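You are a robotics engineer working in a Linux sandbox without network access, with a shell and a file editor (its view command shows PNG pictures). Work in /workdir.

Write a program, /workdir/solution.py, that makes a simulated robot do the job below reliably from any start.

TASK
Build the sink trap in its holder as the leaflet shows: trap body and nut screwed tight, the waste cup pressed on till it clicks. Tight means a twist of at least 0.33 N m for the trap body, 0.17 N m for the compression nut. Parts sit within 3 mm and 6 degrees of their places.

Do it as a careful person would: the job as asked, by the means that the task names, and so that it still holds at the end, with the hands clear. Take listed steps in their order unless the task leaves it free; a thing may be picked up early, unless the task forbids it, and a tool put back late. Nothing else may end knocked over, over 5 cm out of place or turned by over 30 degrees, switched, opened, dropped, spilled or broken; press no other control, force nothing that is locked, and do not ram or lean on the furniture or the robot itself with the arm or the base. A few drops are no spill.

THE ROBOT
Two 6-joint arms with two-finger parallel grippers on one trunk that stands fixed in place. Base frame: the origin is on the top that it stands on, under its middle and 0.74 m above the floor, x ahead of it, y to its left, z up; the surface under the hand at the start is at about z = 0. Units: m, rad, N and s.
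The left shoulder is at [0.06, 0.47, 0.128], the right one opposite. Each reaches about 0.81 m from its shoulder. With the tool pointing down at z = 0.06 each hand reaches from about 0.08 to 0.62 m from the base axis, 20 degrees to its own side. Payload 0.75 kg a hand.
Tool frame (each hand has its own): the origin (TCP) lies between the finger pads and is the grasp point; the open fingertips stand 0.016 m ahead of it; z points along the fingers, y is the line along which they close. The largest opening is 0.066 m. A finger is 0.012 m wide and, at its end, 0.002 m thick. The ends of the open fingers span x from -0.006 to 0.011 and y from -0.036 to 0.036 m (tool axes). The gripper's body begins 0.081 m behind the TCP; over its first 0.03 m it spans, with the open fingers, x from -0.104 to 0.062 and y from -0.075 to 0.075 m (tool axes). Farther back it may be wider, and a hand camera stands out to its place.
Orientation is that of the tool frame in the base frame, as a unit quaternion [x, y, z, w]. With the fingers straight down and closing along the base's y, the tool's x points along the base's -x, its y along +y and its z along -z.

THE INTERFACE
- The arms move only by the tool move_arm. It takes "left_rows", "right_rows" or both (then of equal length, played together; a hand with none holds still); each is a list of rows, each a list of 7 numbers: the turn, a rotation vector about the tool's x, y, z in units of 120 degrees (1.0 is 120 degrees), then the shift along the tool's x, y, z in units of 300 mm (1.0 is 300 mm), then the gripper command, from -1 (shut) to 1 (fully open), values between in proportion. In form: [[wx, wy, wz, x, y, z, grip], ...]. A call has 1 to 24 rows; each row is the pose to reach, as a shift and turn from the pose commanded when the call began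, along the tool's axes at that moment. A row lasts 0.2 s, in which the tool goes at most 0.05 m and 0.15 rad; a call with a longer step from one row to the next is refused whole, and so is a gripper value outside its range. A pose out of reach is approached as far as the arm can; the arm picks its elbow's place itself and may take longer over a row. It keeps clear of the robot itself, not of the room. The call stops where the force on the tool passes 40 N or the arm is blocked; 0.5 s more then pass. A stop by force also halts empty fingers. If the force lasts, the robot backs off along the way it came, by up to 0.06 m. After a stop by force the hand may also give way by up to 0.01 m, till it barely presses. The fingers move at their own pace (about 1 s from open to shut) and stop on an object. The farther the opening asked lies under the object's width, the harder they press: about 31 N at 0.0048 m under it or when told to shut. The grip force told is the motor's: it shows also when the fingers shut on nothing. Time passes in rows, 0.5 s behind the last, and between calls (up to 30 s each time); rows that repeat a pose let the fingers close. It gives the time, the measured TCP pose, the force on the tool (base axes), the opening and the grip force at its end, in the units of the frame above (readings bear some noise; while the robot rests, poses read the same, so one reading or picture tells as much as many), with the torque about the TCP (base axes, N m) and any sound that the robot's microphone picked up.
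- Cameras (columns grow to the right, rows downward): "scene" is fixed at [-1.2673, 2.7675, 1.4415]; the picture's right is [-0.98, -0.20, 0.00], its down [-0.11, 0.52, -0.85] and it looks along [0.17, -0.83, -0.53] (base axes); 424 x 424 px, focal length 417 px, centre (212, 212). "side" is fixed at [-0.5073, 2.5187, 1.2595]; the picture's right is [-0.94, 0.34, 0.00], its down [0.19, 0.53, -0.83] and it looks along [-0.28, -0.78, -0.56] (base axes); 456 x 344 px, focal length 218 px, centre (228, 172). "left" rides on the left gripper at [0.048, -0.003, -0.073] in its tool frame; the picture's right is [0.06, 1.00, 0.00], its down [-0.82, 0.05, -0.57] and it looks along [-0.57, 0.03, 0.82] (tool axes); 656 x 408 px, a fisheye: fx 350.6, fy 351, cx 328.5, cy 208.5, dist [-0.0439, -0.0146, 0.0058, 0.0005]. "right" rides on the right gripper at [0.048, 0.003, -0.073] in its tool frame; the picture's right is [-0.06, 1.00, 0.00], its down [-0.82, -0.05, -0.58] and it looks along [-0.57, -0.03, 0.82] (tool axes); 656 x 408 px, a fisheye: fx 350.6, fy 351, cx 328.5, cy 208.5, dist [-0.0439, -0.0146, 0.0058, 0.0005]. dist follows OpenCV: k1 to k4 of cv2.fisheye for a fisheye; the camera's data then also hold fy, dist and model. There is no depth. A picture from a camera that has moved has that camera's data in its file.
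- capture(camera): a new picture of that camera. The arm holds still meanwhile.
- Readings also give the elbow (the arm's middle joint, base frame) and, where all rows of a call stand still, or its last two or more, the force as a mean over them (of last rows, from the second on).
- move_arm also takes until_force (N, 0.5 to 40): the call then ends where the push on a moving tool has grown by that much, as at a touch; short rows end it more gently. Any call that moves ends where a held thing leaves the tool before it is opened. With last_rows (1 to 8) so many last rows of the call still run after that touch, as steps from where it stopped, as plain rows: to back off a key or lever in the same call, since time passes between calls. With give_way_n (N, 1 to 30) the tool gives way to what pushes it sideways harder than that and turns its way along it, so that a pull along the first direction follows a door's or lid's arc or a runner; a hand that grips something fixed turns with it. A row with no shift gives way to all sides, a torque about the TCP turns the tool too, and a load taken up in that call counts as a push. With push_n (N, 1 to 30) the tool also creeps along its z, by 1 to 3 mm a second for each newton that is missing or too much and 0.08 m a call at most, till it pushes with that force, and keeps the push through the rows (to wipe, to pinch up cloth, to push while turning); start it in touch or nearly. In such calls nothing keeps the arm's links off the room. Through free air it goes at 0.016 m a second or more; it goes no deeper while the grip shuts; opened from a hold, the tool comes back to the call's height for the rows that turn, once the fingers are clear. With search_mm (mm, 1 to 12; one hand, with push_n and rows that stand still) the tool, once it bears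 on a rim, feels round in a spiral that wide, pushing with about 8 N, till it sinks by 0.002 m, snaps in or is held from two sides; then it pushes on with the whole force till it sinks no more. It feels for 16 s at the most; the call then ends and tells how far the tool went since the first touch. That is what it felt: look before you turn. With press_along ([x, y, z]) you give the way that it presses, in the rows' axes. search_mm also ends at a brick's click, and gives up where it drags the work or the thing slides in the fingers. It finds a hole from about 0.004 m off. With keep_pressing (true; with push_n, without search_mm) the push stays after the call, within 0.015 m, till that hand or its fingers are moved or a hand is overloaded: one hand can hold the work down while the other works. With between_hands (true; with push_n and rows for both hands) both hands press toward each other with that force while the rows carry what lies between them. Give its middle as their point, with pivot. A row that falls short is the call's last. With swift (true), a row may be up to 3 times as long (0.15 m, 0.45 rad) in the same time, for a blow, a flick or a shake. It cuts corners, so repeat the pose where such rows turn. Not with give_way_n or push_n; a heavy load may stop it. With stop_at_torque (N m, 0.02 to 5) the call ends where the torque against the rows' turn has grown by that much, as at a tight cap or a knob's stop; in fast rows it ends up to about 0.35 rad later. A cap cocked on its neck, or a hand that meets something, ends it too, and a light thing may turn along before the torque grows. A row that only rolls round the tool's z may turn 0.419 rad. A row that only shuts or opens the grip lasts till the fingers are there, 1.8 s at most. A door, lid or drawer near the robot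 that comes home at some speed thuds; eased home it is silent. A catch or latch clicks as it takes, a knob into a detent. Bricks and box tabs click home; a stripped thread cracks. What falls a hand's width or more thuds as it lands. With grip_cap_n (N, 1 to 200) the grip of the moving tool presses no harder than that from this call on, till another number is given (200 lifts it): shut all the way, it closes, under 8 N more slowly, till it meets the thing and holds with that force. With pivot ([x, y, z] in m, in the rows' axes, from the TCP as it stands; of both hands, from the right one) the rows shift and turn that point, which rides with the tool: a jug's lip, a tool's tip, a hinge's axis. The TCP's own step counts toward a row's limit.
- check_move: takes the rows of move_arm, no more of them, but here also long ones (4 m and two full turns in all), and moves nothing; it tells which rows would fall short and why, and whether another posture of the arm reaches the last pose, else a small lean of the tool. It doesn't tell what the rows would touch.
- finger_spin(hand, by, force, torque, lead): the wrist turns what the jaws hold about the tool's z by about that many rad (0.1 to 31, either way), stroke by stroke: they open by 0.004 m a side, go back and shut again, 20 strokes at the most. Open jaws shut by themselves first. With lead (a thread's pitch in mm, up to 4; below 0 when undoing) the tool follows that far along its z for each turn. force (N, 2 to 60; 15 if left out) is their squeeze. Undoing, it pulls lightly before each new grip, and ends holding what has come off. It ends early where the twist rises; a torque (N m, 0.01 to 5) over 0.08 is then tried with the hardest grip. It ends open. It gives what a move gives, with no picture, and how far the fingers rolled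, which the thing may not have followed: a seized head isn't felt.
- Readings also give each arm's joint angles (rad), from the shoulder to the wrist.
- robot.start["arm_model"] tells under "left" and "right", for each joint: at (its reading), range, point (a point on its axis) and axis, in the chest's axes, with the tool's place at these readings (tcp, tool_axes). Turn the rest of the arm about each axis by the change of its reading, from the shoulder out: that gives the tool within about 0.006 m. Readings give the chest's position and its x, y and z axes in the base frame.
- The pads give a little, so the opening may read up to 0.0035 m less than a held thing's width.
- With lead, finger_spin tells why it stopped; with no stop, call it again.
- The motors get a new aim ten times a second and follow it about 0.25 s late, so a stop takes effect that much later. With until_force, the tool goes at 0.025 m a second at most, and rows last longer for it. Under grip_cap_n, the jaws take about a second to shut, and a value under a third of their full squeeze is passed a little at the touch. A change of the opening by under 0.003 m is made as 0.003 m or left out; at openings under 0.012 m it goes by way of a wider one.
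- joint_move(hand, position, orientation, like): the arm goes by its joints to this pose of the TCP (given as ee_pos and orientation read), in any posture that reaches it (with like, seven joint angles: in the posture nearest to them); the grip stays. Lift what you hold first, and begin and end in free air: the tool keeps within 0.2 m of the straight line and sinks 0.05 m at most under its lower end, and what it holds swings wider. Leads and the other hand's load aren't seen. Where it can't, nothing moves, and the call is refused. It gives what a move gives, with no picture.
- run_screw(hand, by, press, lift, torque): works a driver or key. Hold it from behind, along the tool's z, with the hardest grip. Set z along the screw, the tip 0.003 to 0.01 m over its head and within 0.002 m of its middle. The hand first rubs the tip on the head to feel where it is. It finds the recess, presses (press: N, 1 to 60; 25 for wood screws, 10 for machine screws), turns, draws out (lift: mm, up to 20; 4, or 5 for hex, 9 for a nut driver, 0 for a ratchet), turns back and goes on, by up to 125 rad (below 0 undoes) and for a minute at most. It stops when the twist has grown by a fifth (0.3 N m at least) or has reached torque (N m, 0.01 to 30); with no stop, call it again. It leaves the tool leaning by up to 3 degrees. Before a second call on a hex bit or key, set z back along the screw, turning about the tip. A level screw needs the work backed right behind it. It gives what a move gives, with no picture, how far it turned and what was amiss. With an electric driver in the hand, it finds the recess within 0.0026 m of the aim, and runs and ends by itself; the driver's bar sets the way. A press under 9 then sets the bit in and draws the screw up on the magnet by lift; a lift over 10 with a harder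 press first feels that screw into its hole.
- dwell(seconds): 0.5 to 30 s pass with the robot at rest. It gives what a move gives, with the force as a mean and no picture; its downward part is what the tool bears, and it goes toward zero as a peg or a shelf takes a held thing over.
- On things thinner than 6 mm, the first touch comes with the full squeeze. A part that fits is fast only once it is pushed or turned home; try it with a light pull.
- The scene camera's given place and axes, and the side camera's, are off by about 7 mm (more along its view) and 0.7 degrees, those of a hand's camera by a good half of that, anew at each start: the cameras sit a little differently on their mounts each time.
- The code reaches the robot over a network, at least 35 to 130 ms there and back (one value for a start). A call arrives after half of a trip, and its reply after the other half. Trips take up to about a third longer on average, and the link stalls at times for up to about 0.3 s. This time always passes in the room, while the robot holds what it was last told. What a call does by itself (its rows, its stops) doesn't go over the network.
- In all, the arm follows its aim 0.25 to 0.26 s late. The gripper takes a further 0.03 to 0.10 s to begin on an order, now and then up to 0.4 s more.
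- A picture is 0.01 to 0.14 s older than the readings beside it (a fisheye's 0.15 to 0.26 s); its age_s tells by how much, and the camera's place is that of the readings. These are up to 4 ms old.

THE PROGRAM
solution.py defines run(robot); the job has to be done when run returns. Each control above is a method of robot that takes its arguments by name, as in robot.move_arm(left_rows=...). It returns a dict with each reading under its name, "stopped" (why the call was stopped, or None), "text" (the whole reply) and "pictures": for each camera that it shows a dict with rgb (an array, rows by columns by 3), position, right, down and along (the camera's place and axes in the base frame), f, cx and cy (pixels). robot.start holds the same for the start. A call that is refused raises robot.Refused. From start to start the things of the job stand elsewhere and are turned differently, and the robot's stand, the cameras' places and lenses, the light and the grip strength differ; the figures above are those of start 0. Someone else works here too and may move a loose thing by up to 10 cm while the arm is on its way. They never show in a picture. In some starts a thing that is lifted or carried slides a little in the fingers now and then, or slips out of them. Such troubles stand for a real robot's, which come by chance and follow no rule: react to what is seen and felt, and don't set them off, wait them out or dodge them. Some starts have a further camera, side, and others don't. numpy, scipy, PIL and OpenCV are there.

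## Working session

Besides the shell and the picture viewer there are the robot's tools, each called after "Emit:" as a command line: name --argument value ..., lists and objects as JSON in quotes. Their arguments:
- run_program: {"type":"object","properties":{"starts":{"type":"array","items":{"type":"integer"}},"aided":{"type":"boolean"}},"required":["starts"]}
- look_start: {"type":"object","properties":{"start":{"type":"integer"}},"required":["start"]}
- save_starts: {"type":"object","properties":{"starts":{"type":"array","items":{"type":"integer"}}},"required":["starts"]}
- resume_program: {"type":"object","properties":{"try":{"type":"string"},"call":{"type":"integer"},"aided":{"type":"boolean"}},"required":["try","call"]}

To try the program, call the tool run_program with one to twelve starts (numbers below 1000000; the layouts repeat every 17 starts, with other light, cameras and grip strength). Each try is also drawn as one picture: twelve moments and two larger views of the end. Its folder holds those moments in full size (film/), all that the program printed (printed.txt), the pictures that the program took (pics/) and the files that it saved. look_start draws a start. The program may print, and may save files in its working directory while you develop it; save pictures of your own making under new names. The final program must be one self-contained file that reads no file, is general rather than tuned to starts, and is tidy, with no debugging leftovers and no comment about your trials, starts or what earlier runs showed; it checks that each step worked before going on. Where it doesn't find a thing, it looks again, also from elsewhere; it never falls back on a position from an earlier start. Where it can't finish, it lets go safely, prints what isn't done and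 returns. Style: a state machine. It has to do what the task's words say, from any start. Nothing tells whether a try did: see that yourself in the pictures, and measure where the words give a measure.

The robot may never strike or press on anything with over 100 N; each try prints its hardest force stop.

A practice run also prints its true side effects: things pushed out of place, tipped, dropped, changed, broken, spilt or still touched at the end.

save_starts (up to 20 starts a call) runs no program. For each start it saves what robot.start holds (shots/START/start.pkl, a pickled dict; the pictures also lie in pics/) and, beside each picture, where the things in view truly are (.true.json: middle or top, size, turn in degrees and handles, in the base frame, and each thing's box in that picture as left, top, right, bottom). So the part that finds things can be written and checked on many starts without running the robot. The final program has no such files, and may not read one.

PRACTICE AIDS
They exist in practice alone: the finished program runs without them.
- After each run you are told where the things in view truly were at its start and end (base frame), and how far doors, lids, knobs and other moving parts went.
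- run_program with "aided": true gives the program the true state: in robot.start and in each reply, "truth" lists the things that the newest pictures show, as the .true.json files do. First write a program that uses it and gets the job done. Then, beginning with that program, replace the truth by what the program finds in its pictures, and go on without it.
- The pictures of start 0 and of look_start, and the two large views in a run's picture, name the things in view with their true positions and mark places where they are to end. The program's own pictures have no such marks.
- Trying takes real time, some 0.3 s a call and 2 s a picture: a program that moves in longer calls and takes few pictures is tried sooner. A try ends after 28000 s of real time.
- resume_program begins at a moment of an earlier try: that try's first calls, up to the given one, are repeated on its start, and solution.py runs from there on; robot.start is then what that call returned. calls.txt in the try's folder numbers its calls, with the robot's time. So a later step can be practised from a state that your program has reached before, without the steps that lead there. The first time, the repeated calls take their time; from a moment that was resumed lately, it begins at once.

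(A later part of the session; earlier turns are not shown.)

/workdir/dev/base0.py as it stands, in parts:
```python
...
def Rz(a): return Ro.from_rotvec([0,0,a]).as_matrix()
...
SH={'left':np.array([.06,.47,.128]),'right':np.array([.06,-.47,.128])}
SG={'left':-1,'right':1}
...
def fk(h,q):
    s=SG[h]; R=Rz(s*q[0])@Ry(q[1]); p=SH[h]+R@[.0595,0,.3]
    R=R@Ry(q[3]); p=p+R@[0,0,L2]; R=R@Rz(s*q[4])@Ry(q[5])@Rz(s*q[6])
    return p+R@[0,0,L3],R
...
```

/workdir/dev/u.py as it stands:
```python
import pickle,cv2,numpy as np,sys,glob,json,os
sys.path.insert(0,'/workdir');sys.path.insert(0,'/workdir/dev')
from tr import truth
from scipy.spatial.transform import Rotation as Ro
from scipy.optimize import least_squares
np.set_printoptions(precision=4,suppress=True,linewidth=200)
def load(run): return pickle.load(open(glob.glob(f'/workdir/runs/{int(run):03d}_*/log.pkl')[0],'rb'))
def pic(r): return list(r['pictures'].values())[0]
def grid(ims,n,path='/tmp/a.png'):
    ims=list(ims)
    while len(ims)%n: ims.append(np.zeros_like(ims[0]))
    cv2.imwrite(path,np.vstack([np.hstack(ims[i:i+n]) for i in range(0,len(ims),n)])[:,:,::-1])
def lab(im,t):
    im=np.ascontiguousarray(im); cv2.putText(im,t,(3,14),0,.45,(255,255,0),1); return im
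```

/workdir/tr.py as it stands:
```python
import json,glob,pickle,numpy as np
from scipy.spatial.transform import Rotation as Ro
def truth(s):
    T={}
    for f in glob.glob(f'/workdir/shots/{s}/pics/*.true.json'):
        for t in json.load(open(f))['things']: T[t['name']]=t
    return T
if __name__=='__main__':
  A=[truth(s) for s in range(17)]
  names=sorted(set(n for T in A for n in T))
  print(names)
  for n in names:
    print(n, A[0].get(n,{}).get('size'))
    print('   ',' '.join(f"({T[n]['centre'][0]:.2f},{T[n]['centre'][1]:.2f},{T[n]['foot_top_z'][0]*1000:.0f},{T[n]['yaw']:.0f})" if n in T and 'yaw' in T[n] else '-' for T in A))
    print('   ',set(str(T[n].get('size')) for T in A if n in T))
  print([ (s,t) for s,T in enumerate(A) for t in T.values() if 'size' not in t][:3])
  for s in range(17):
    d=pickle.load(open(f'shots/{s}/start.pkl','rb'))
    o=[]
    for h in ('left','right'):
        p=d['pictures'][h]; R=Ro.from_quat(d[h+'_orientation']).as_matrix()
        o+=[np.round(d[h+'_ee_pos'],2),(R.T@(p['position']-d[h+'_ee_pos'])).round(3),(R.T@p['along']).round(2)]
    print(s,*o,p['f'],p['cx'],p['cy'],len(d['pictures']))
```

View /tmp/a.png

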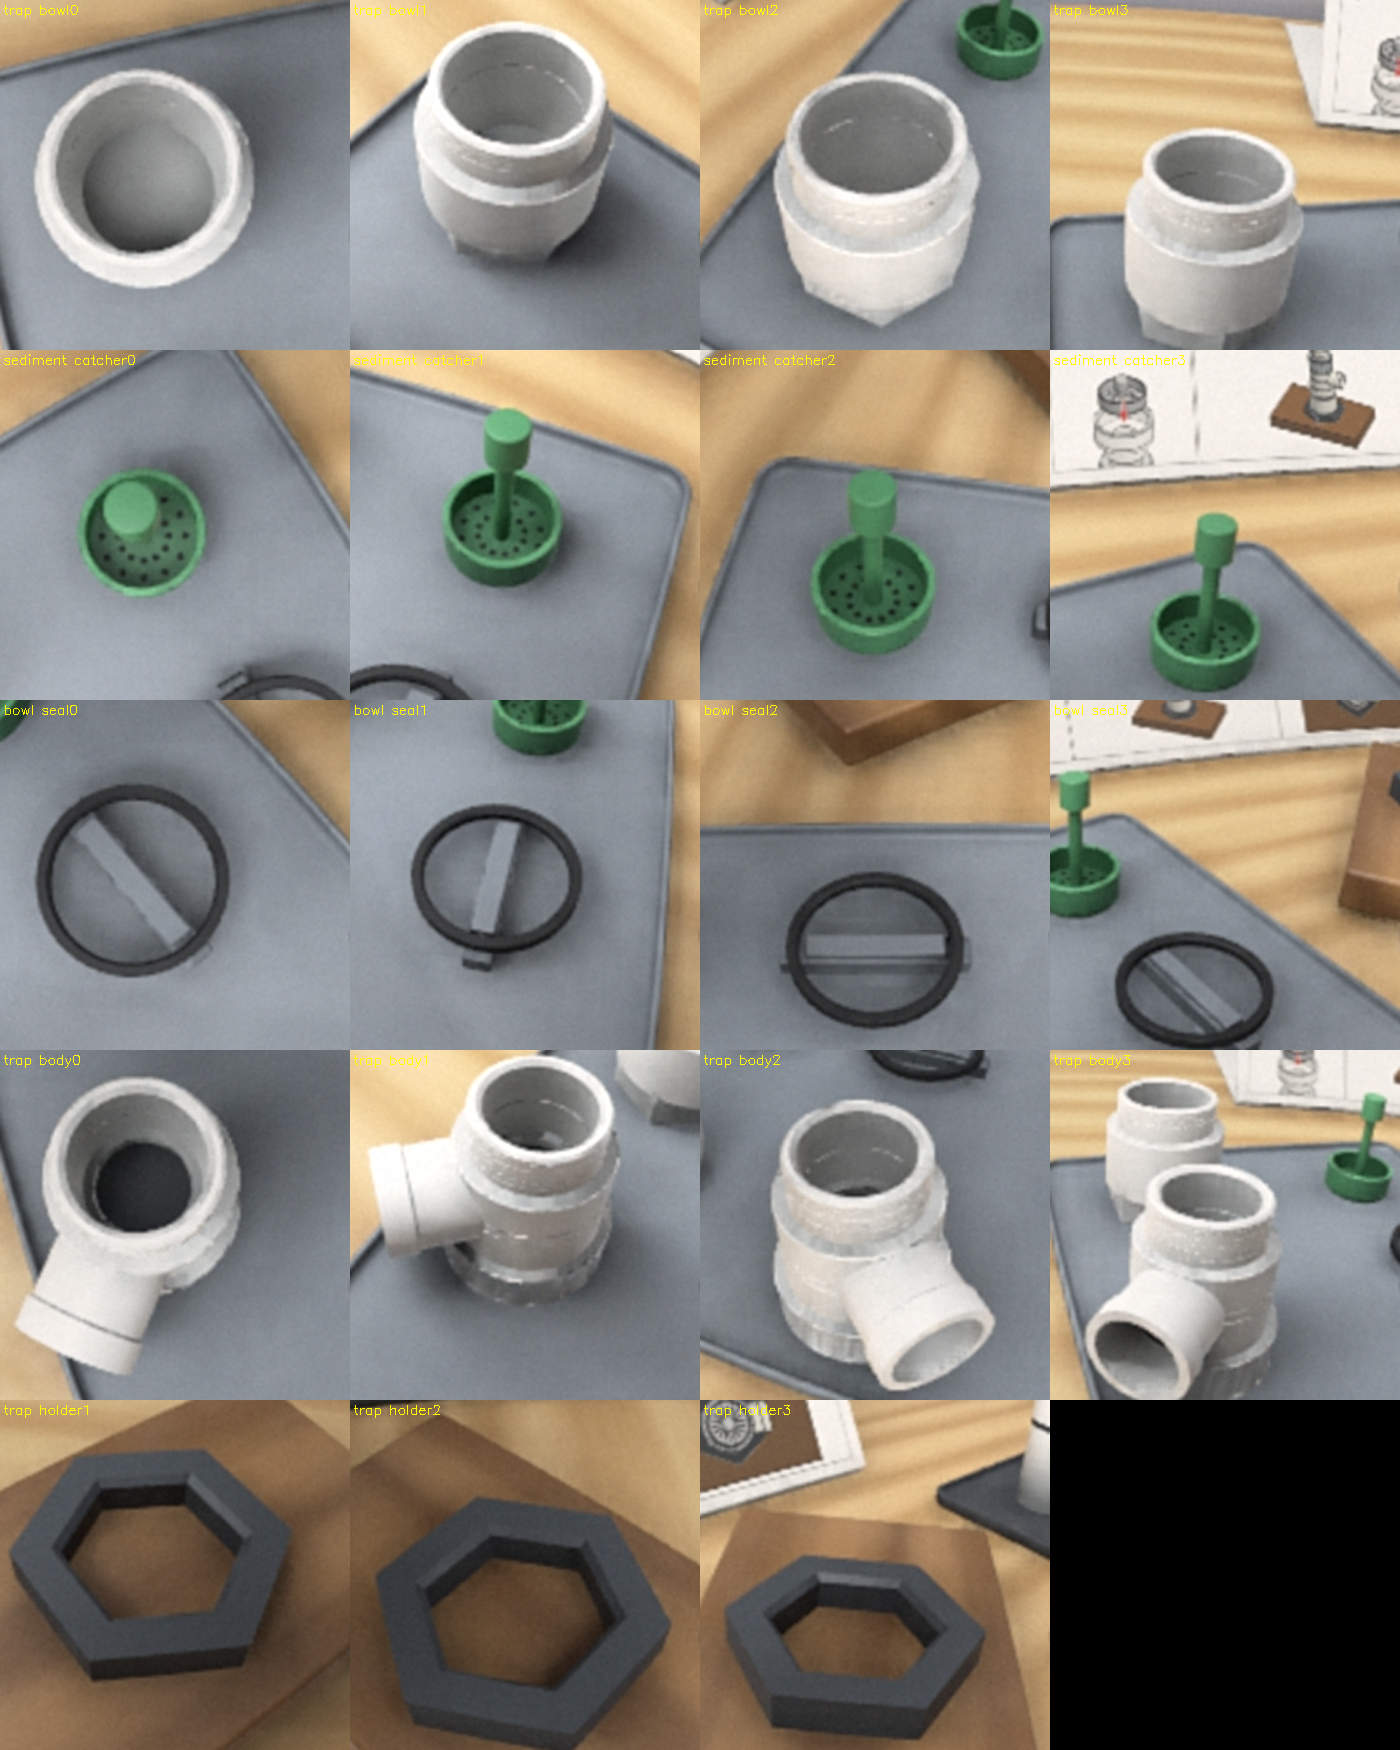

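View /tmp/b.png

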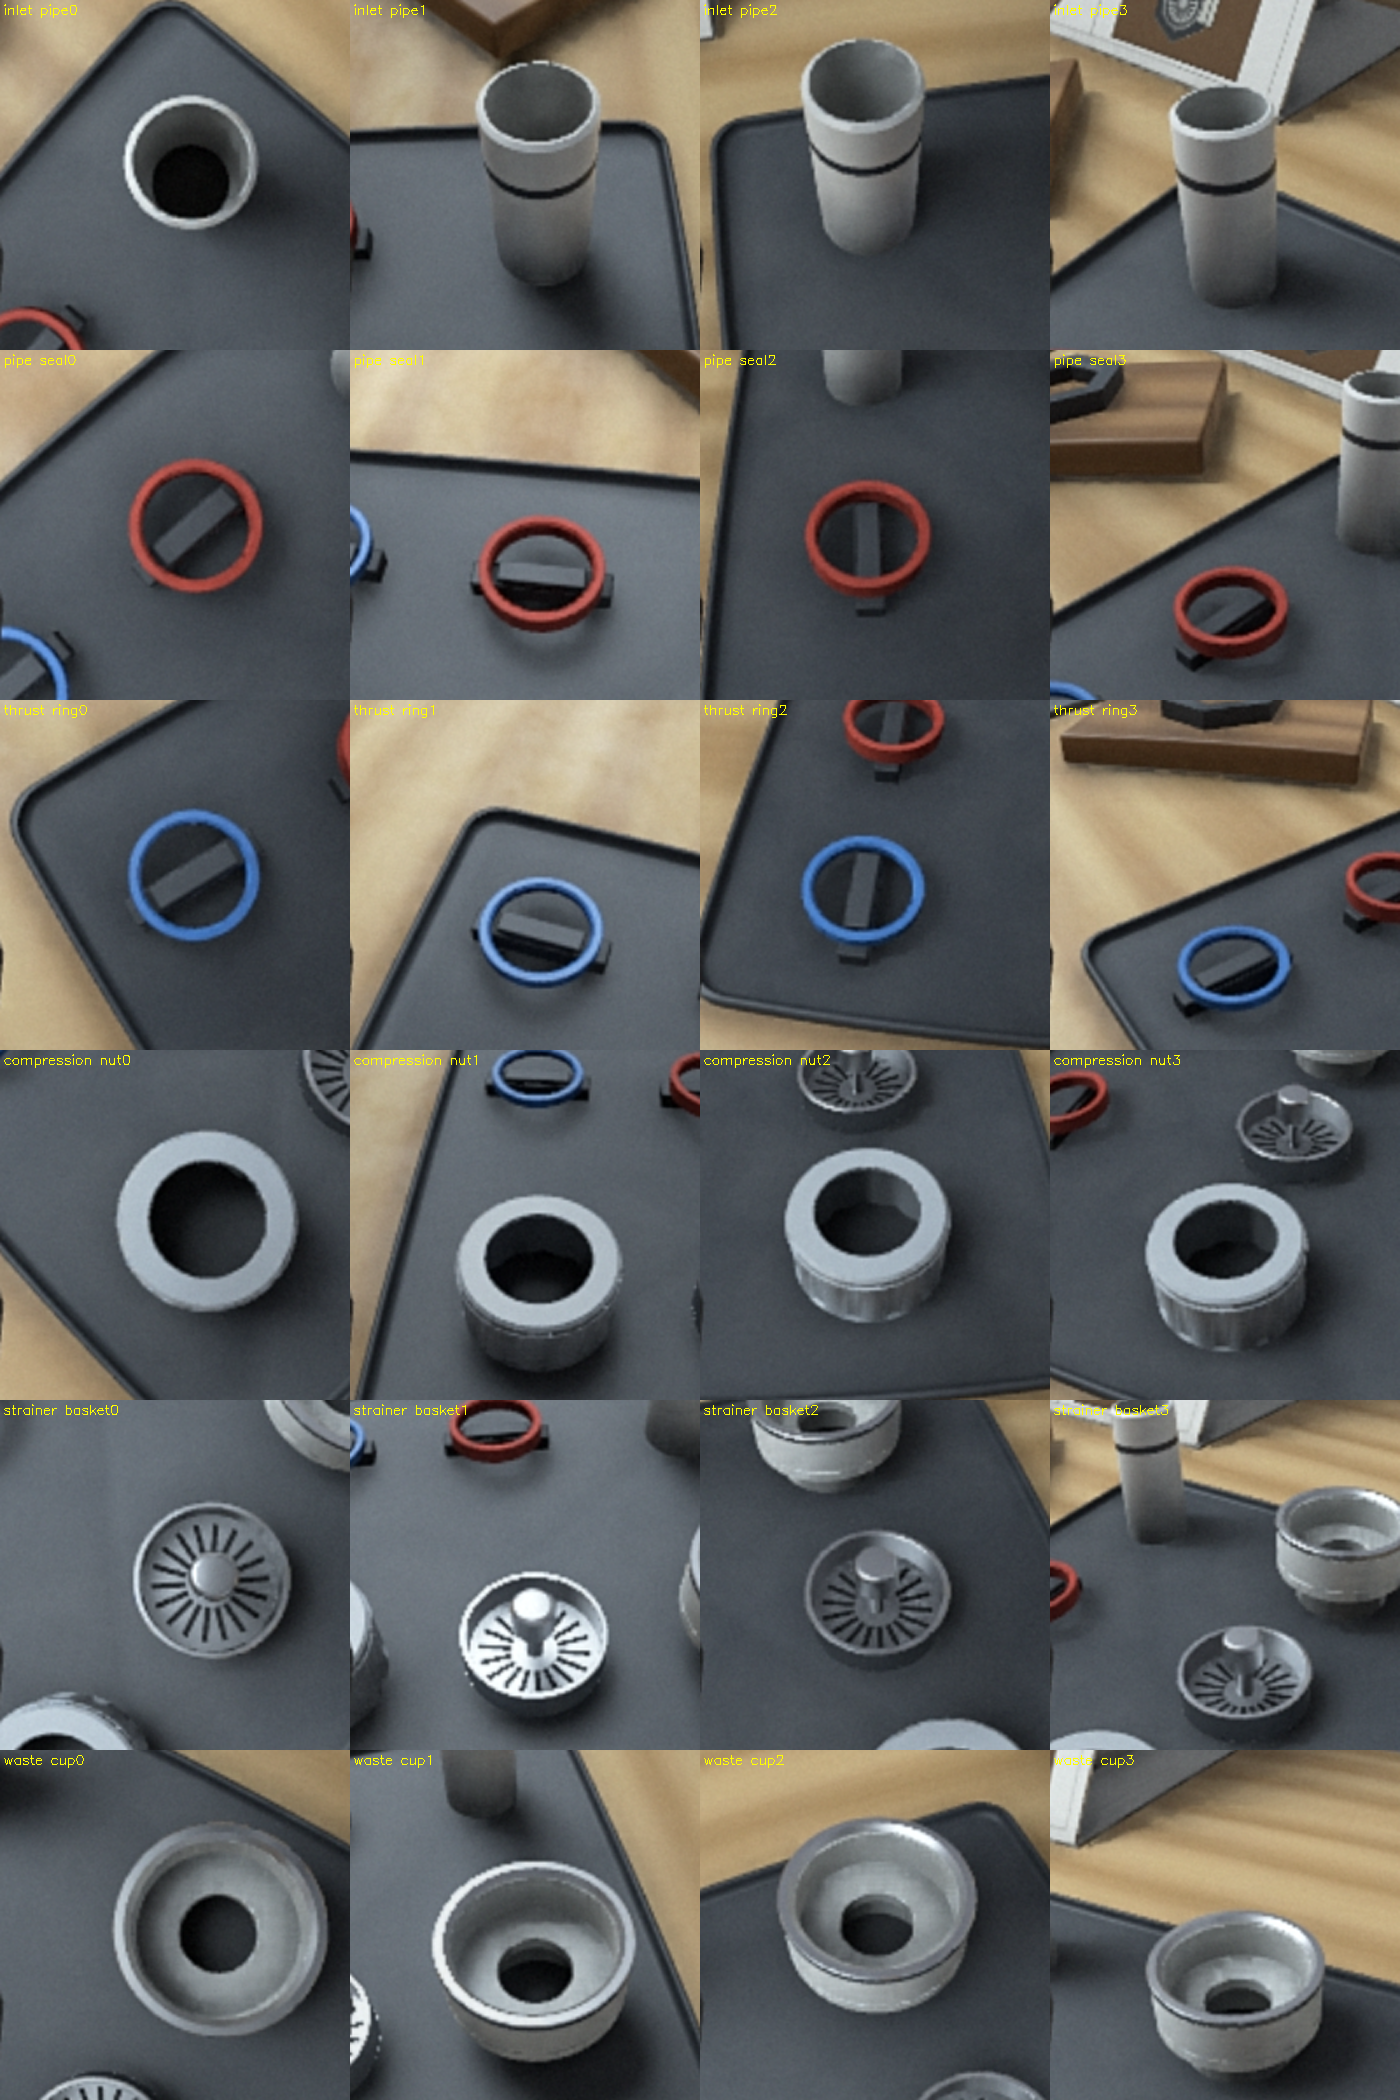

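```bash
cd /workdir; cat > dev/v1.py <<'E'
from u import *
from base0 import Rz,Ry,fk,ik,SH,SG
from scipy.ndimage import map_coordinates
def rv(w): return Ro.from_rotvec(w).as_matrix()
class View:
    def __init__(s,p):
        s.p=p; s.rgb=p['rgb']; s.C=np.array(p['position']); R=np.c_[p['right'],p['down'],p['along']]
        u,_,v=np.linalg.svd(R); s.R=u@v; s.C0=s.C.copy(); s.R0=s.R.copy()
        g=cv2.GaussianBlur(s.rgb.astype(np.float32),(0,0),0.7)
        s.g=np.dstack([cv2.Sobel(g,cv2.CV_32F,1,0)/8,cv2.Sobel(g,cv2.CV_32F,0,1)/8]).astype(np.float16)
        m=np.ones(s.rgb.shape[:2],np.uint8); m[:3]=0;m[-3:]=0;m[:,:12]=0;m[:,-12:]=0
        cv2.fillPoly(m,[np.array([[0,215],[180,128],[245,125],[235,190],[170,408],[0,408]]),np.array([[656,215],[476,128],[411,120],[421,190],[486,408],[656,408]])],0)
        yy,xx=np.mgrid[:408,:656]; m[np.hypot(xx-328,yy-208)>345]=0
        s.m=m
    def pc(s,x):
        p=s.p; r=np.hypot(x[...,0],x[...,1])+1e-12; th=np.arctan2(r,x[...,2]); k=p['dist']; t2=np.minimum(th,1.5)**2
        t=th*(1+t2*(k[0]+t2*(k[1]+t2*(k[2]+t2*k[3]))))/r
        return np.stack([p['cx']-.5+p['f']*t*x[...,0],p['cy']-.5+p['fy']*t*x[...,1]],-1)
    def proj(s,X,C=None,R=None):
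        return s.pc((X-(s.C if C is None else C))@(s.R if R is None else R))
    def ok(s,u):
        return s.m[np.clip(u[...,1].round().astype(int),0,407),np.clip(u[...,0].round().astype(int),0,655)]>0
    def dd(s,u,n):
        sh=u.shape[:-1]; U=u.reshape(-1,sh[-1],2).astype(np.float32)
        gx=cv2.remap(s.g[...,:3].astype(np.float32),U,None,cv2.INTER_CUBIC).reshape(*sh,3); gy=cv2.remap(s.g[...,3:].astype(np.float32),U,None,cv2.INTER_CUBIC).reshape(*sh,3)
        return gx*n[...,:1]+gy*n[...,1:]
    def un(s,P,T):
        u=s.proj(P); t=s.proj(P+T*1e-4)-u; t/=np.linalg.norm(t,axis=-1,keepdims=True)+1e-12
        return u,np.stack([t[...,1],-t[...,0]],-1)
# profile: (r,z,use)
PROF={
'trap bowl':[(0,0,0),(24,0,0),(24,15,0),(29,15,1),(29,45,1),(24,45,0),(24,62,1),(20.5,62,1),(20.5,15,0),(0,15,0)],
'sediment catcher':[(0,0,0),(19.5,0,1),(19.5,14,1),(17,14,1),(17,2,0),(2.5,2,0),(2.5,45,0),(6,45,0),(6,59,1),(0,59,0)],
'bowl seal':[(24.5,0,1),(28.5,0,1),(28.5,5,1),(24.5,5,1)],
'trap body':[(25,0,0),(29,0,1),(29,16,0),(24,16,0),(24,54,0),(20,54,0),(20,68,1),(16.8,68,1),(16.8,16,0),(25,16,0)],
'inlet pipe':[(14,0,0),(16,0,1),(16,73,1),(14,73,1)],
'pipe seal':[(16.5,0,1),(20.5,0,1),(20.5,8,1),(16.5,8,1)],
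'thrust ring':[(16.8,0,1),(20.5,0,1),(20.5,5,1),(16.8,5,1)],
'compression nut':[(21,0,0),(26,0,1),(26,28,1),(17,28,1),(17,25,0),(21,25,0)],
'strainer basket':[(0,0,0),(24,0,0),(24,12,1),(22,12,1),(22,2,0),(2.5,2,0),(2.5,20,0),(6,20,0),(6,31,1),(0,31,0)],
'waste cup':[(16,0,0),(19,0,0),(19,16,0),(28,18,0),(28,37,0),(29.5,37,0),(29.5,39,1),(25,39,1),(25,22,0),(14,20,0),(14,17,0),(16,17,0)],
}
def occ(prof):
    m=np.zeros((400,160),np.uint8); cv2.fillPoly(m,[np.round(np.array(prof)[:,:2]*4*16+[0,64]).astype(np.int32)],1,shift=4)
    return cv2.erode(m,np.ones((3,3),np.uint8),borderType=cv2.BORDER_REPLICATE)
STEP=np.r_[np.arange(.7,10,.7),np.arange(10,130,1.5)]/1000
def hidden(P,C,objs):
    d=C-P; d/=np.linalg.norm(d,axis=1,keepdims=True); X=P[:,None]+d[:,None]*STEP[:,None]; h=np.zeros(len(P),bool)
    for o,m in objs:
        x=X-o; r=np.clip(np.hypot(x[...,0],x[...,1])*4000+.5,0,159).astype(int); z=np.clip(x[...,2]*4000+4.5,0,399).astype(int)
        h|=m[z,r].any(1)
    return h
def circ(r,z,n):
    a=np.arange(n)*2*np.pi/n; c,s=np.cos(a),np.sin(a)
    return np.c_[r*c,r*s,z+0*c]/1000,np.c_[-s,c,0*c]
def seg(a,b,n):
    a=np.array(a,float);b=np.array(b,float); t=(np.arange(n)+1)[:,None]/(n+1)
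    return (a+(b-a)*t)/1000,np.tile((b-a)/np.linalg.norm(b-a),(n,1))
def poly(V,n): 
    o=[seg(V[i],V[(i+1)%len(V)],n) for i in range(len(V))]; return np.vstack([a for a,b in o]),np.vstack([b for a,b in o])
def hexa(af,z,ph=0): return [(af/np.cos(np.pi/6)*np.cos(a),af/np.cos(np.pi/6)*np.sin(a),z) for a in np.arange(6)*np.pi/3+ph]
def draw(v,P,k=3,box=None,col=None):
    im=cv2.resize(v.rgb,None,fx=k,fy=k,interpolation=cv2.INTER_CUBIC)
    for i,u in enumerate(v.proj(P)): cv2.circle(im,tuple(np.round((u+.5)*k-.5).astype(int).tolist()),1 if k>2 else 0,(255,0,255) if col is None else col[i],-1)
    if box: im=im[box[1]*k:box[3]*k,box[0]*k:box[2]*k]
    return im[::-1,::-1]
def foot(t):
    o=np.r_[t['centre'][:2],t['foot_top_z'][0]]
    if t['name']=='trap body': o=o-Rz(np.radians(t['yaw']))@[.01,0,0]
    return o
E
cat > dev/c1.py <<'E'
from v1 import *
L=load(4)[1:]; T=truth(0)
objs={n:(foot(T[n]),occ(PROF[n])) for n in PROF}
def samples(v):
    Ps=[];Ts=[]
    for n,pr in PROF.items():
        for r,z,u in pr:
            if u: P,t=circ(r,z,int(r*2)); Ps.append(P+objs[n][0]);Ts.append(t)
    t=T['trap holder'];R=Rz(np.radians(t['yaw']))
    for V,n in ((hexa(39,39,np.pi/6),8),(hexa(28,39,np.pi/6),8),([(100,60,25),(-100,60,25),(-100,-60,25),(100,-60,25)],20)):
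        P,tt=poly(V,n);Ps.append(P@R.T+foot(t));Ts.append(tt@R.T)
    for n in('grey parts tray','black parts tray'):
        t=T[n];R=Rz(np.radians(t['yaw']))
        P,tt=poly([(120,130,7),(-120,130,7),(-120,-130,7),(120,-130,7)],14);Ps.append(P@R.T+foot(t));Ts.append(tt@R.T)
    P=np.vstack(Ps);Tt=np.vstack(Ts); k=v.ok(v.proj(P)); P=P[k];Tt=Tt[k]; k=~hidden(P,v.C,objs.values()); return P[k],Tt[k]
def coarse(v):
    P,Tt=samples(v); u,n=v.un(P,Tt); best=(0,)
    for rz in np.radians(np.arange(-6,6.1,1)):
        g=np.radians(np.arange(-6,6.1,.4)); W=np.array([(a,b,rz) for a in g for b in g])
        U=v.pc(np.einsum('pi,kij->kpj',(P-v.C)@v.R,rv(W)))
        s=(np.minimum(np.linalg.norm(v.dd(U,n[None]),axis=-1),15)*v.ok(U)).sum(1)
        if s.max()>best[0]: best=(s.max(),W[s.argmax()])
    v.R=v.R@rv(best[1])
def match(v,P,Tt,w):
    u,n=v.un(P,Tt); o=np.arange(-w,w+.01,.25)
    m=np.linalg.norm(v.dd(u[:,None]+n[:,None]*o[:,None],n[:,None]),axis=-1)
    pk=np.zeros_like(m,bool); pk[:,1:-1]=(m[:,1:-1]>m[:,:-2])&(m[:,1:-1]>=m[:,2:])&(m[:,1:-1]>4)
    sc=pk*np.sqrt(m)*np.exp(-(o/w)**2*1.5); i=sc.argmax(1); ok=sc.max(1)>0
    return u+n*o[i][:,None],n,ok
def refine(v):
    for w in(7,6,5,4,3,3,2):
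        P,Tt=samples(v); q,n,ok=match(v,P,Tt,w)
        f=least_squares(lambda x:((v.proj(P[ok],v.C+x[:3],rv(x[3:])@v.R)-q[ok])*n[ok]).sum(1),np.zeros(6),loss='cauchy',f_scale=w/3,x_scale=.01)
        v.C=v.C+f.x[:3];v.R=rv(f.x[3:])@v.R
    return np.median(abs(f.fun)),ok.mean()
if __name__=='__main__':
    ims=[];out=[]
    for nm,r in L:
        v=View(pic(r)); coarse(v); e=refine(v); out.append((v.C,v.R))
        print('%18s'%nm,((v.C-v.C0)*1000).round(1),Ro.from_matrix(v.R@v.R0.T).as_rotvec(degrees=True).round(1),np.round(e,2))
        ims.append(draw(v,samples(v)[0],3))
    pickle.dump(out,open('/tmp/poses.pkl','wb'))
    grid([cv2.resize(ims[i],None,fx=.5,fy=.5,interpolation=cv2.INTER_AREA) for i in (14,17,21,31)],2)
E
cd dev; time python3 c1.py
```

```text
        trap bowl0 [-7.5 -1.4  0.4] [-2.5 -2.2  2.8] [0.77 0.68]
        trap bowl1 [ 5.4 -7.3 -1. ] [-3.4 -0.5  5.5] [0.51 0.85]
        trap bowl2 [-10.2  -4.7  -6.1] [-2.4 -2.5  5.9] [0.56 0.92]
        trap bowl3 [-2.  -3.9  1. ] [-4.8 -1.   3.3] [0.58 0.76]
 sediment catcher0 [-1.3 -2.1 -3.4] [-3.3  0.8  5.4] [0.81 0.76]
 sediment catcher1 [-2.8 -0.3 -0.7] [-7.3 -1.   4.6] [0.51 0.79]
 sediment catcher2 [ -6.7  -1.5 -10.6] [-4.1  0.4  5.7] [0.6  0.82]
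 sediment catcher3 [ 3.4 -3.7  4.4] [-5.3  2.9  3.6] [0.64 0.68]
        bowl seal0 [-9.4 -7.9 -8.7] [-2.1 -0.3  5.8] [0.44 0.96]
        bowl seal1 [ -2.6 -12.8  -0.7] [-4.   0.9  5.6] [0.52 0.95]
        bowl seal2 [-12.7  -4.   -3.1] [-2.9 -0.8  5.7] [0.63 0.91]
        bowl seal3 [ 0.7 -1.9  1.8] [-5.7  2.7  1.8] [0.72 0.73]
        trap body0 [-5.2 -9.7 -4.8] [-1.3 -0.4  5.9] [0.42 0.88]
        trap body1 [  0.9 -12.    0.4] [-4.  -0.   5.6] [0.57 0.96]
        trap body2 [-8.2 -5.4 -5.1] [-2.5 -1.7  5.5] [0.62 0.9 ]
        trap body3 [ -4.4 -13.    2.3] [-5.3 -0.1  4.5] [0.72 0.93]
      trap holder1 [-2.  -7.8 -0. ] [-4.1  1.9  4.5] [0.55 0.75]
      trap holder2 [-12.3  -1.6  -3.3] [-3.   0.8  5.3] [0.55 0.93]
      trap holder3 [-0.3  2.3 -0. ] [-5.2  2.9  0.8] [0.69 0.66]
       inlet pipe0 [0.  0.7 0.5] [ 1.6  2.4 -0.5] [0.45 0.88]
       inlet pipe1 [-6.  -0.9 -0.8] [ 2.3  1.8 -1.2] [0.61 0.95]
       inlet pipe2 [ 0.7  1.6 -0.1] [ 1.9  1.3 -1.3] [0.53 0.77]
       inlet pipe3 [-3.9  6.2  1.6] [ 1.   1.1 -2.1] [0.65 0.91]
        pipe seal0 [-1.9  0.7  1.2] [ 1.8  2.5 -1. ] [0.51 0.87]
        pipe seal1 [-4.9 -1.8 -1. ] [ 2.   2.5 -1.4] [0.66 0.95]
        pipe seal2 [3.3 4.6 4. ] [ 0.8  2.7 -1.4] [0.53 0.96]
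        pipe seal3 [-4.3  5.2  0.4] [ 1.4  1.8 -2.1] [0.7 0.9]
      thrust ring0 [-3.4  0.7  1.2] [ 1.3  2.7 -1.2] [0.54 0.92]
      thrust ring1 [-5.6  1.8  2.4] [ 0.2  2.8 -1.6] [0.53 0.91]
      thrust ring2 [1.1 3.4 2.7] [ 0.8  2.5 -1.4] [0.47 0.92]
      thrust ring3 [-5.   3.2  2.3] [ 1.1  2.4 -1.6] [0.51 0.93]
  compression nut0 [-1.8  7.4  3.8] [ 0.3  2.9 -1.6] [0.43 0.92]
  compression nut1 [-9.3 -0.   1.5] [ 1.8  1.6 -1.7] [0.47 0.9 ]
  compression nut2 [1.9 6.2 3.9] [ 0.5  2.8 -1.4] [0.62 0.88]
  compression nut3 [-2.5  7.3  6.6] [ 0.6  3.  -1.9] [0.61 0.9 ]
  strainer basket0 [2.1 6.  2.2] [ 1.1  3.1 -1.3] [0.5  0.92]
  strainer basket1 [-8.4  0.3 -1.2] [ 2.5  1.4 -1.9] [0.48 0.91]
  strainer basket2 [5.3 4.9 4.4] [ 1.   3.  -1.4] [0.6  0.89]
  strainer basket3 [-2.7  6.9  3.2] [ 1.4  2.  -1.6] [0.57 0.87]
        waste cup0 [-1.5  2.6  1. ] [ 2.1  1.6 -0.9] [0.42 0.93]
        waste cup1 [-6.2  0.7 -0.8] [ 2.5  1.3 -1.5] [0.57 0.94]
        waste cup2 [3.9 4.7 1.5] [ 1.4  1.8 -1.8] [0.58 0.92]
        waste cup3 [-3.4  5.3  2. ] [ 1.8  1.  -2. ] [0.52 0.87]
real	0m43.492s
user	0m47.617s
sys	0m1.065s
```

View /tmp/a.png

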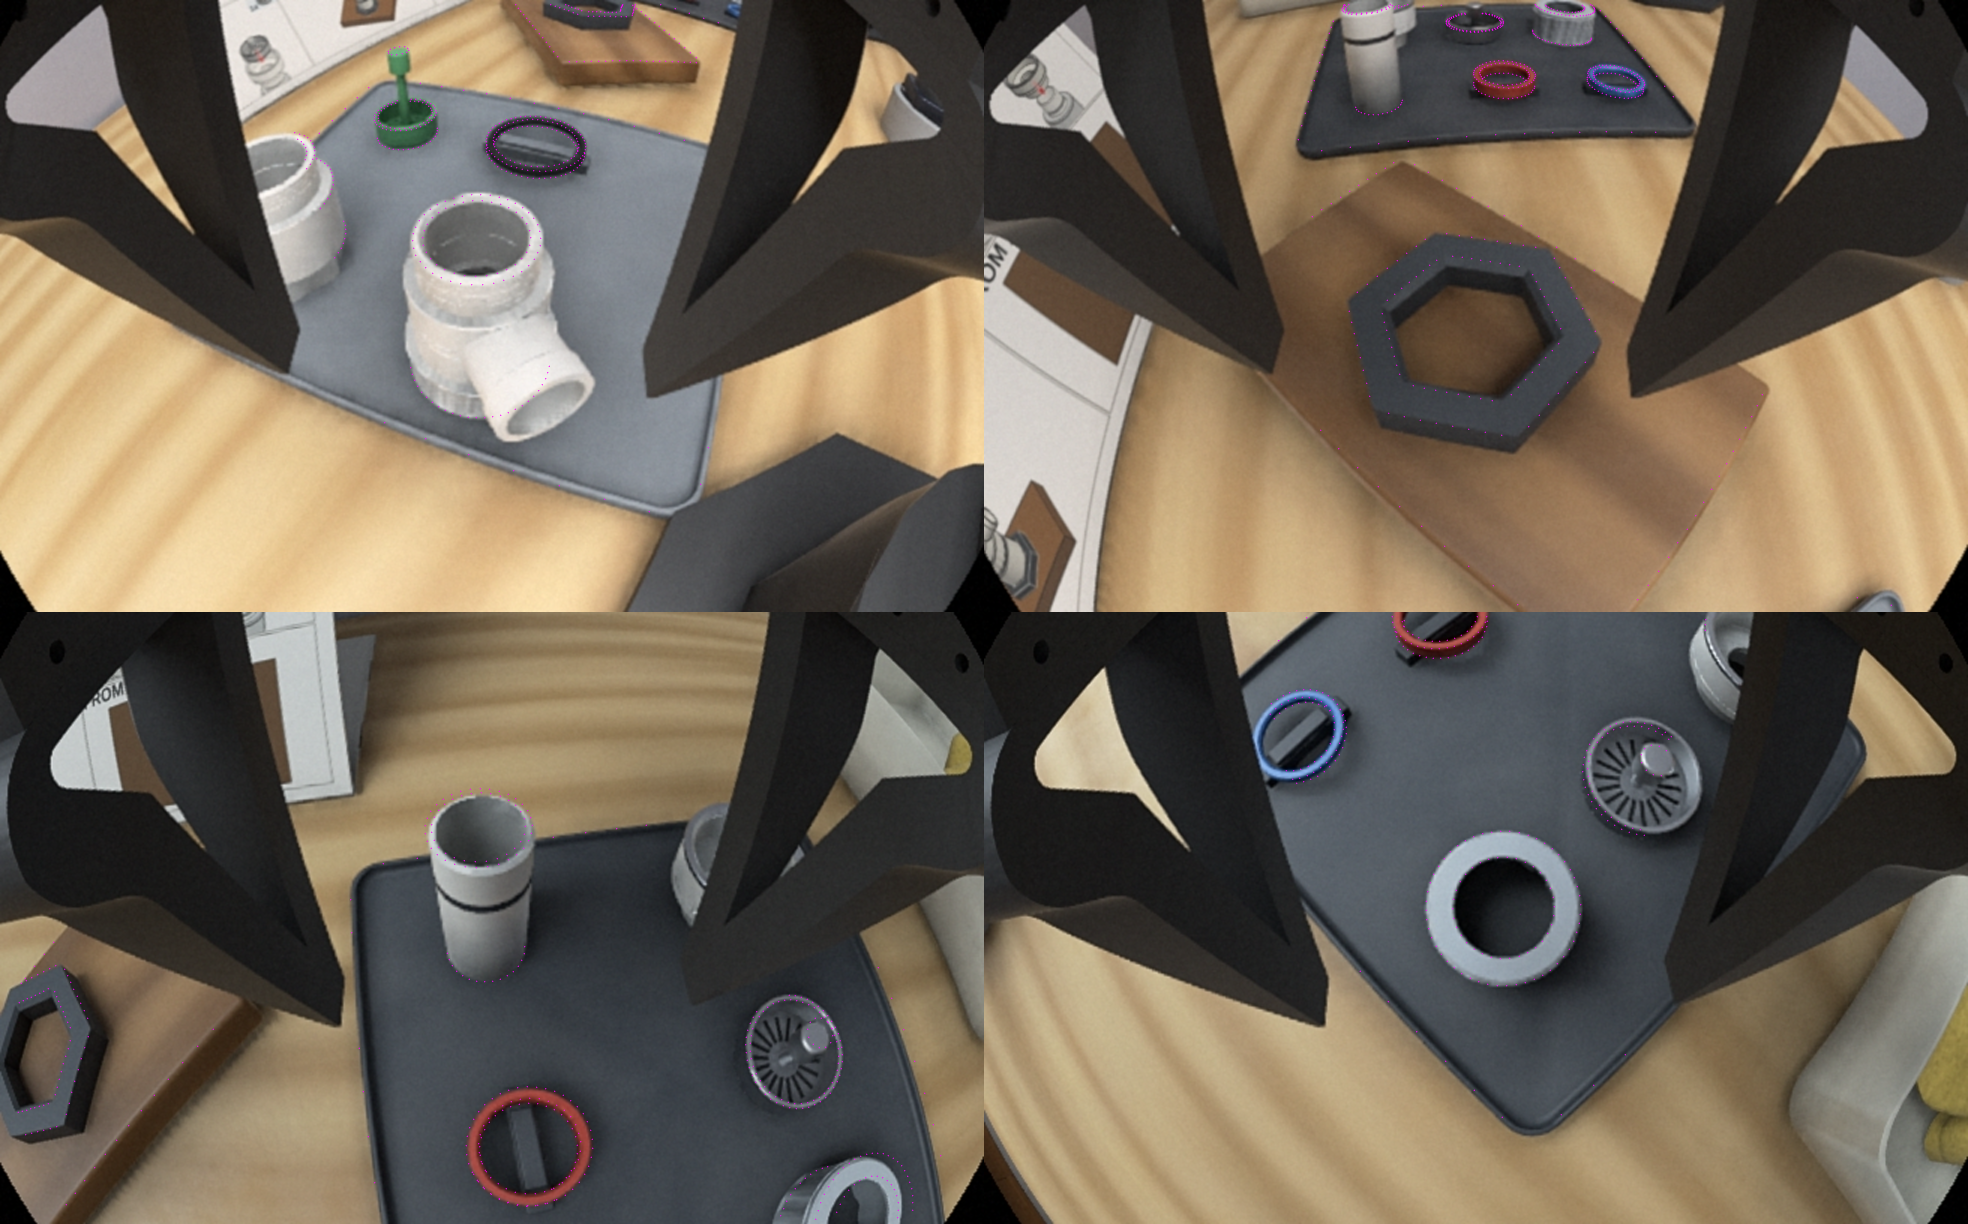

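```bash
cd /workdir/dev; cat > c2.py <<'E'
from c1 import *
out=pickle.load(open('/tmp/poses.pkl','rb'))
def fkx(h,q,x):
    q=np.array(q,float); q[[0,1,3,4,5,6]]+=x[:6]; return fk(h,q)
def model(kind,h,r,x):
    p=np.array(r[h+'_ee_pos']);R=Ro.from_quat(r[h+'_orientation']).as_matrix(); q=r[h+'_joint angles']; pc=pic(r)
    c=R.T@(pc['position']-p); Rc=R.T@np.c_[pc['right'],pc['down'],pc['along']]
    if kind[0]=='A':
        p0,R0=fk(h,q); p1,R1=fkx(h,q,x[6:12]); p=p+p1-p0; R=R1@R0.T@R
        if kind=='A2': p=p+x[12:15]
    else:
        p=p+x[6:9]; R=rv(x[9:12])@R
    return p+R@(c+x[:3]),R@rv(x[3:6])@Rc
for h,idx in (('left',[1,2,8,9,10,12,13,14,15,17]),('right',range(19,43))):
  for kind in ('A','A2','B'):
    def res(x):
        o=[]
        for i in idx:
            C,R=model(kind,h,L[i][1],x); o+=list((C-out[i][0])*1000)+list(Ro.from_matrix(R@out[i][1].T).as_rotvec()*200)
        return np.r_[o,x*10]
    f=least_squares(res,np.zeros(15),x_scale=.01,loss='soft_l1')
    print(h,kind,(f.x[:3]*1000).round(1),np.degrees(f.x[3:6]).round(1),np.degrees(f.x[6:12]).round(2) if kind!='B' else ((f.x[6:9]*1000).round(1),np.degrees(f.x[9:12]).round(1)),(f.x[12:]*1000).round(1),np.sqrt((f.fun[:-15].reshape(-1,6)**2).mean(0)).round(2))
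for nm,r in L[::6]:
    h=list(r['pictures'])[0]; p,R=fk(h,r[h+'_joint angles']); pm=np.array(r[h+'_ee_pos']);Rm=Ro.from_quat(r[h+'_orientation']).as_matrix();pc=pic(r)
    print(h,((p-pm)*1000).round(1),Ro.from_matrix(R.T@Rm).as_rotvec(degrees=True).round(2),Rm.T@(pc['position']-pm),Rm.T@pc['along'],Rm.T@pc['right'])
E
python3 c2.py
```

```text
left A [ 1.8 -6.3 -5.9] [ 0.3  0.6 -2.4] [-0.38 -0.45  2.04  2.88 -3.96  1.8 ] [0. 0. 0.] [1.4  2.01 2.75 0.79 1.72 0.79]
left A2 [-0.9 -5.6  1.1] [ 0.2  0.6 -1.4] [-0.93  0.53 -0.28  2.91 -2.64  2.28] [-9.1  2.8  0. ] [0.76 0.35 1.55 0.89 1.55 0.73]
left B [-0.8 -7.3  0.8] [ 0.2  0.7 -3.7] (array([-2.3, -6.8, -1. ]), array([-3.4, -0.8,  1.9])) [0. 0. 0.] [1.54 1.53 3.06 1.52 3.8  1.33]
right A [-1.7  5.3 -0.3] [ 0.3 -0.2 -0. ] [-1.21  0.05 -0.17  2.95  0.69 -0.75] [0. 0. 0.] [1.49 1.48 1.51 1.71 1.62 0.61]
right A2 [-1.7  5.7  1.1] [ 0.3 -0.2 -0.1] [-1.01  0.26  0.01  3.01  0.29 -0.45] [ 1.1 -1.7  3.5] [1.54 1.55 1.37 1.68 1.64 0.6 ]
right B [-1.1  4.5  1.2] [ 0.8 -0.1 -0.8] (array([-2.6,  1. ,  2.3]), array([ 1.8,  2.7, -2.3])) [0. 0. 0.] [1.44 1.92 1.64 2.24 2.23 0.92]
left [-0.1 -0.3  0.1] [ 0.06 -0.13 -0.12] [ 0.0482 -0.0033 -0.0727] [-0.5741  0.0342  0.8181] [ 0.0574  0.9983 -0.0015]
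left [-0.1  0.2 -0.4] [-0.07 -0.03 -0.07] [ 0.0478 -0.0034 -0.073 ] [-0.5759  0.0335  0.8169] [ 0.0579  0.9984 -0.0001]
left [ 0.   0.2 -0.3] [ 0.04 -0.1   0.04] [ 0.0481 -0.0035 -0.0729] [-0.5753  0.0336  0.8172] [0.0584 0.9983 0.0002]
left [-0.  -0.3 -0.1] [-0.03 -0.   -0.06] [ 0.048  -0.0035 -0.0731] [-0.5751  0.0328  0.8174] [0.058  0.9983 0.0006]
right [-0.1 -0.3 -0.7] [ 0.18 -0.12 -0.06] [ 0.0481  0.0026 -0.0728] [-0.5719 -0.0354  0.8195] [-0.0625  0.9981 -0.0004]
right [0.3 0.2 0.4] [-0.01  0.02 -0.02] [ 0.0481  0.0023 -0.0729] [-0.5723 -0.0366  0.8193] [-0.0615  0.9982  0.0019]
right [-0.   0.3  0.2] [0.06 0.06 0.04] [ 0.0482  0.0027 -0.0726] [-0.5736 -0.0359  0.8184] [-0.0613  0.9981  0.0008]
right [ 0.   0.1 -0.2] [0.06 0.01 0.01] [ 0.048   0.0024 -0.0726] [-0.5742 -0.0371  0.8178] [-0.0627  0.998   0.0014]
```

```bash
cd /workdir/dev; cat > ba.py <<'E'
from v1 import *
import scipy.sparse as sp, copy
# features: dict(obj,kind,r,z)
def feats0():
    F=[]
    for n,pr in PROF.items():
        for i,(r,z,u) in enumerate(pr):
            if u: F.append(dict(obj=n,kind='c',r=r,z=z,r0=r,z0=z))
    F+=[dict(obj='trap holder',kind='h',r=39,z=39),dict(obj='trap holder',kind='h',r=28,z=39),dict(obj='trap holder',kind='b',r=0,z=25)]
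    for n in('grey parts tray','black parts tray'): F.append(dict(obj=n,kind='t',r=0,z=6))
    for f in F: f['r0']=f['r'];f['z0']=f['z']
    return F
def fpts(f,k=''):
    r,z=f['r'+k],f['z'+k]
    if f['kind']=='c': return circ(r,z,int(f['r0']*2))
    if f['kind']=='h': return poly(hexa(r,z,np.pi/6),8)
    a,b=((100+r,60+r) if f['kind']=='b' else (120+r,130+r))
    return poly([(a,b,z),(-a,b,z),(-a,-b,z),(a,-b,z)],16)
class BA:
    def __init__(s,V,T,F):
        s.V=V;s.F=F;s.names=sorted(set(f['obj'] for f in F)); s.O={n:np.r_[foot(T[n]),np.radians(T[n]['yaw'])] for n in s.names}; s.O0=copy.deepcopy(s.O); s.occ={n:occ(PROF[n]) for n in PROF}; s.vis={}
    def pts(s,v):
        P=[];Tt=[];I=[]
        for i,f in enumerate(s.F):
            o=s.O[f['obj']];R=Rz(o[3]); p,t=fpts(f); p=p@R.T+o[:3];t=t@R.T
            if (id(v),i) not in s.vis:
                k=v.ok(v.proj(p))&(np.linalg.norm(p-v.C,axis=1)<.4)
                if f['kind'] in 'bt': k&=((v.C-p)*np.cross(t,[0,0,1])).sum(1)<0
                p0=fpts(f,'0')[0]@R.T+o[:3]
                if k.any(): k[k]=~hidden(p0[k],v.C,[(s.O[n][:3],m) for n,m in s.occ.items()])
                s.vis[id(v),i]=k
            k=s.vis[id(v),i]; P.append(p[k]);Tt.append(t[k]);I+=[i]*k.sum()
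        return np.vstack(P),np.vstack(Tt),np.array(I)
    def step(s,w,geo=1,pri=None):
        nv,nf,no=len(s.V),len(s.F),len(s.names); N=6*nv+2*nf+4*no; H=np.zeros((N,N));b=np.zeros(N); allr=[]; s.info=[]; s.fr=[[] for f in s.F]
        oi=np.array([s.names.index(f['obj']) for f in s.F]); OO=np.array([s.O[n] for n in s.names])
        for j,v in enumerate(s.V):
            P,Tt,I=s.pts(v); q,n,ok=match(v,P,Tt,w); P,Tt,I,q,n=P[ok],Tt[ok],I[ok],q[ok],n[ok]
            u=v.proj(P); r=((u-q)*n).sum(1); a=np.stack([((v.proj(P+e*1e-5)-u)*n).sum(1)/1e-5 for e in np.eye(3)],1)
            J=np.zeros((len(P),6+2*nf+4*no)); ar=np.arange(len(P))
            J[:,:3]=-a;J[:,3:6]=-np.cross(P-v.C,a)
            J[ar,6+2*I]=(a*np.cross(Tt,[0,0,1])).sum(1)/1000;J[ar,7+2*I]=a[:,2]/1000
            for k in range(3): J[ar,6+2*nf+4*oi[I]+k]=a[:,k]
            J[ar,6+2*nf+4*oi[I]+3]=np.cross(P-OO[oi[I],:3],a)[:,2]
            W=1/(1+(r/(w/4))**2)/1.0; idx=np.r_[6*j:6*j+6,6*nv:N]; h=(J.T*W)@J
            H[np.ix_(idx,idx)]+=h; b[idx]-=(J.T*W)@r; allr.append(np.median(abs(r))); s.info.append(h[:6,:6])
            for i in set(I): s.fr[i]+=list(r[I==i])
            H[6*j:6*j+6,6*j:6*j+6]+=np.diag([1/.005**2]*3+[1/.03**2]*3)
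        for i,f in enumerate(s.F):
            for k,c in enumerate('rz'): m=6*nv+2*i+k; ww=1/geo**2; H[m,m]+=ww; b[m]-=(f[c]-f[c+'0'])*ww*(geo>.1)
        for i,n in enumerate(s.names):
            for k,sg in enumerate([.0003,.0003,.0002,.005]): m=6*nv+2*nf+4*i+k; H[m,m]+=1/sg**2; b[m]-=(s.O[n][k]-s.O0[n][k])/sg**2
        d=np.linalg.solve(H,b)
        for j,v in enumerate(s.V): v.C=v.C+d[6*j:6*j+3];v.R=rv(d[6*j+3:6*j+6])@v.R
        for i,f in enumerate(s.F): f['r']+=d[6*nv+2*i];f['z']+=d[6*nv+2*i+1]
        for i,n in enumerate(s.names): s.O[n]+=d[6*nv+2*nf+4*i:][:4]
        return np.array(allr)
def evid(ba,n,k=5):
    rs=np.arange(2,33,.25); zs=np.arange(-3,80,.25); E=np.zeros((len(zs),len(rs)));o=ba.O[n][:3]; cnt=0
    for v in ba.V:
        if np.linalg.norm(v.C-o)>.26 or not v.ok(v.proj(o)): continue
        for a in np.arange(0,6.28,.2):
            P=o+np.stack(np.broadcast_arrays(rs[None]*np.cos(a),rs[None]*np.sin(a),zs[:,None]),-1)/1000
            u,nn=v.un(P,np.array([-np.sin(a),np.cos(a),0])); E+=np.minimum(np.linalg.norm(v.dd(u,nn),axis=-1),25)*v.ok(u)
    E=(E/E.max()*255).astype(np.uint8); im=cv2.applyColorMap(cv2.resize(E[::-1],None,fx=2,fy=2),cv2.COLORMAP_INFERNO)[:,:,::-1].copy()
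    pt=lambda r,z:(int((r-2)*8),int((79.75-z)*8))
    for z in range(0,80,10): cv2.putText(im,str(z),pt(2,z),0,.35,(255,255,255))
    cv2.polylines(im,[np.array([pt(r,z) for r,z,u in PROF[n]])],True,(0,255,0))
    return lab(im,n)
E
cat > c3.py <<'E'
from ba import *
L=load(4)[1:]; T=truth(0); out=pickle.load(open('/tmp/poses.pkl','rb'))
import io,contextlib
with contextlib.redirect_stdout(io.StringIO()): from c2 import model
X={'left':np.r_[np.array([-.9,-5.6,1.1])/1000,np.radians([.2,.6,-1.4,-.93,.53,-.28,2.91,-2.64,2.28]),-.0091,.0028,0],'right':np.r_[np.array([-1.7,5.7,1.1])/1000,np.radians([.3,-.2,-.1,-1.01,.26,0,3.01,.29,-.45]),.0011,-.0017,.0035]}
V=[]
for i,(nm,r) in enumerate(L):
    v=View(pic(r)); v.h=list(r['pictures'])[0]; v.C,v.R=out[i] if i>18 or i in [1,2,8,9,10,12,13,14,15,17] else model('A2',v.h,r,X[v.h]); V.append(v)
ba=BA(V,T,feats0())
for w,g in((8,.01),(8,.01),(6,.01),(6,.01),(4,1),(4,1),(3,1),(3,1),(3,1),(2,1),(2,1),(2,1),(2,1)):
    if w==3: ba.vis={}
    e=ba.step(w,g)
print(e.round(2))
for f,r in zip(ba.F,ba.fr): print(f['obj'],f['r0'],f['z0'],'-> %.2f %.2f'%(f['r'],f['z']),len(r),np.median(np.abs(r)).round(2))
pickle.dump(([(v.C,v.R) for v in V],ba.info,ba.O),open('/tmp/poses2.pkl','wb'))
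grid([evid(ba,n) for n in ('trap bowl','trap body','inlet pipe','waste cup','compression nut','sediment catcher')],6)
E
sed -i 's/s.g=np.dstack(\(.*\)).astype(np.float16)/s.gx,s.gy=\1/; s/s.g\[...,:3\].astype(np.float32)/s.gx/; s/s.g\[...,3:\].astype(np.float32)/s.gy/' v1.py; time python3 c3.py
```

```text
Traceback (most recent call last):
  File "/workdir/dev/c3.py", line 12, in <module>
    e=ba.step(w,g)
  File "/workdir/dev/ba.py", line 38, in step
    P,Tt,I=s.pts(v); q,n,ok=match(v,P,Tt,w); P,Tt,I,q,n=P[ok],Tt[ok],I[ok],q[ok],n[ok]
                            ^^^^^
NameError: name 'match' is not defined

real	0m3.319s
user	0m3.124s
sys	0m0.381s
```

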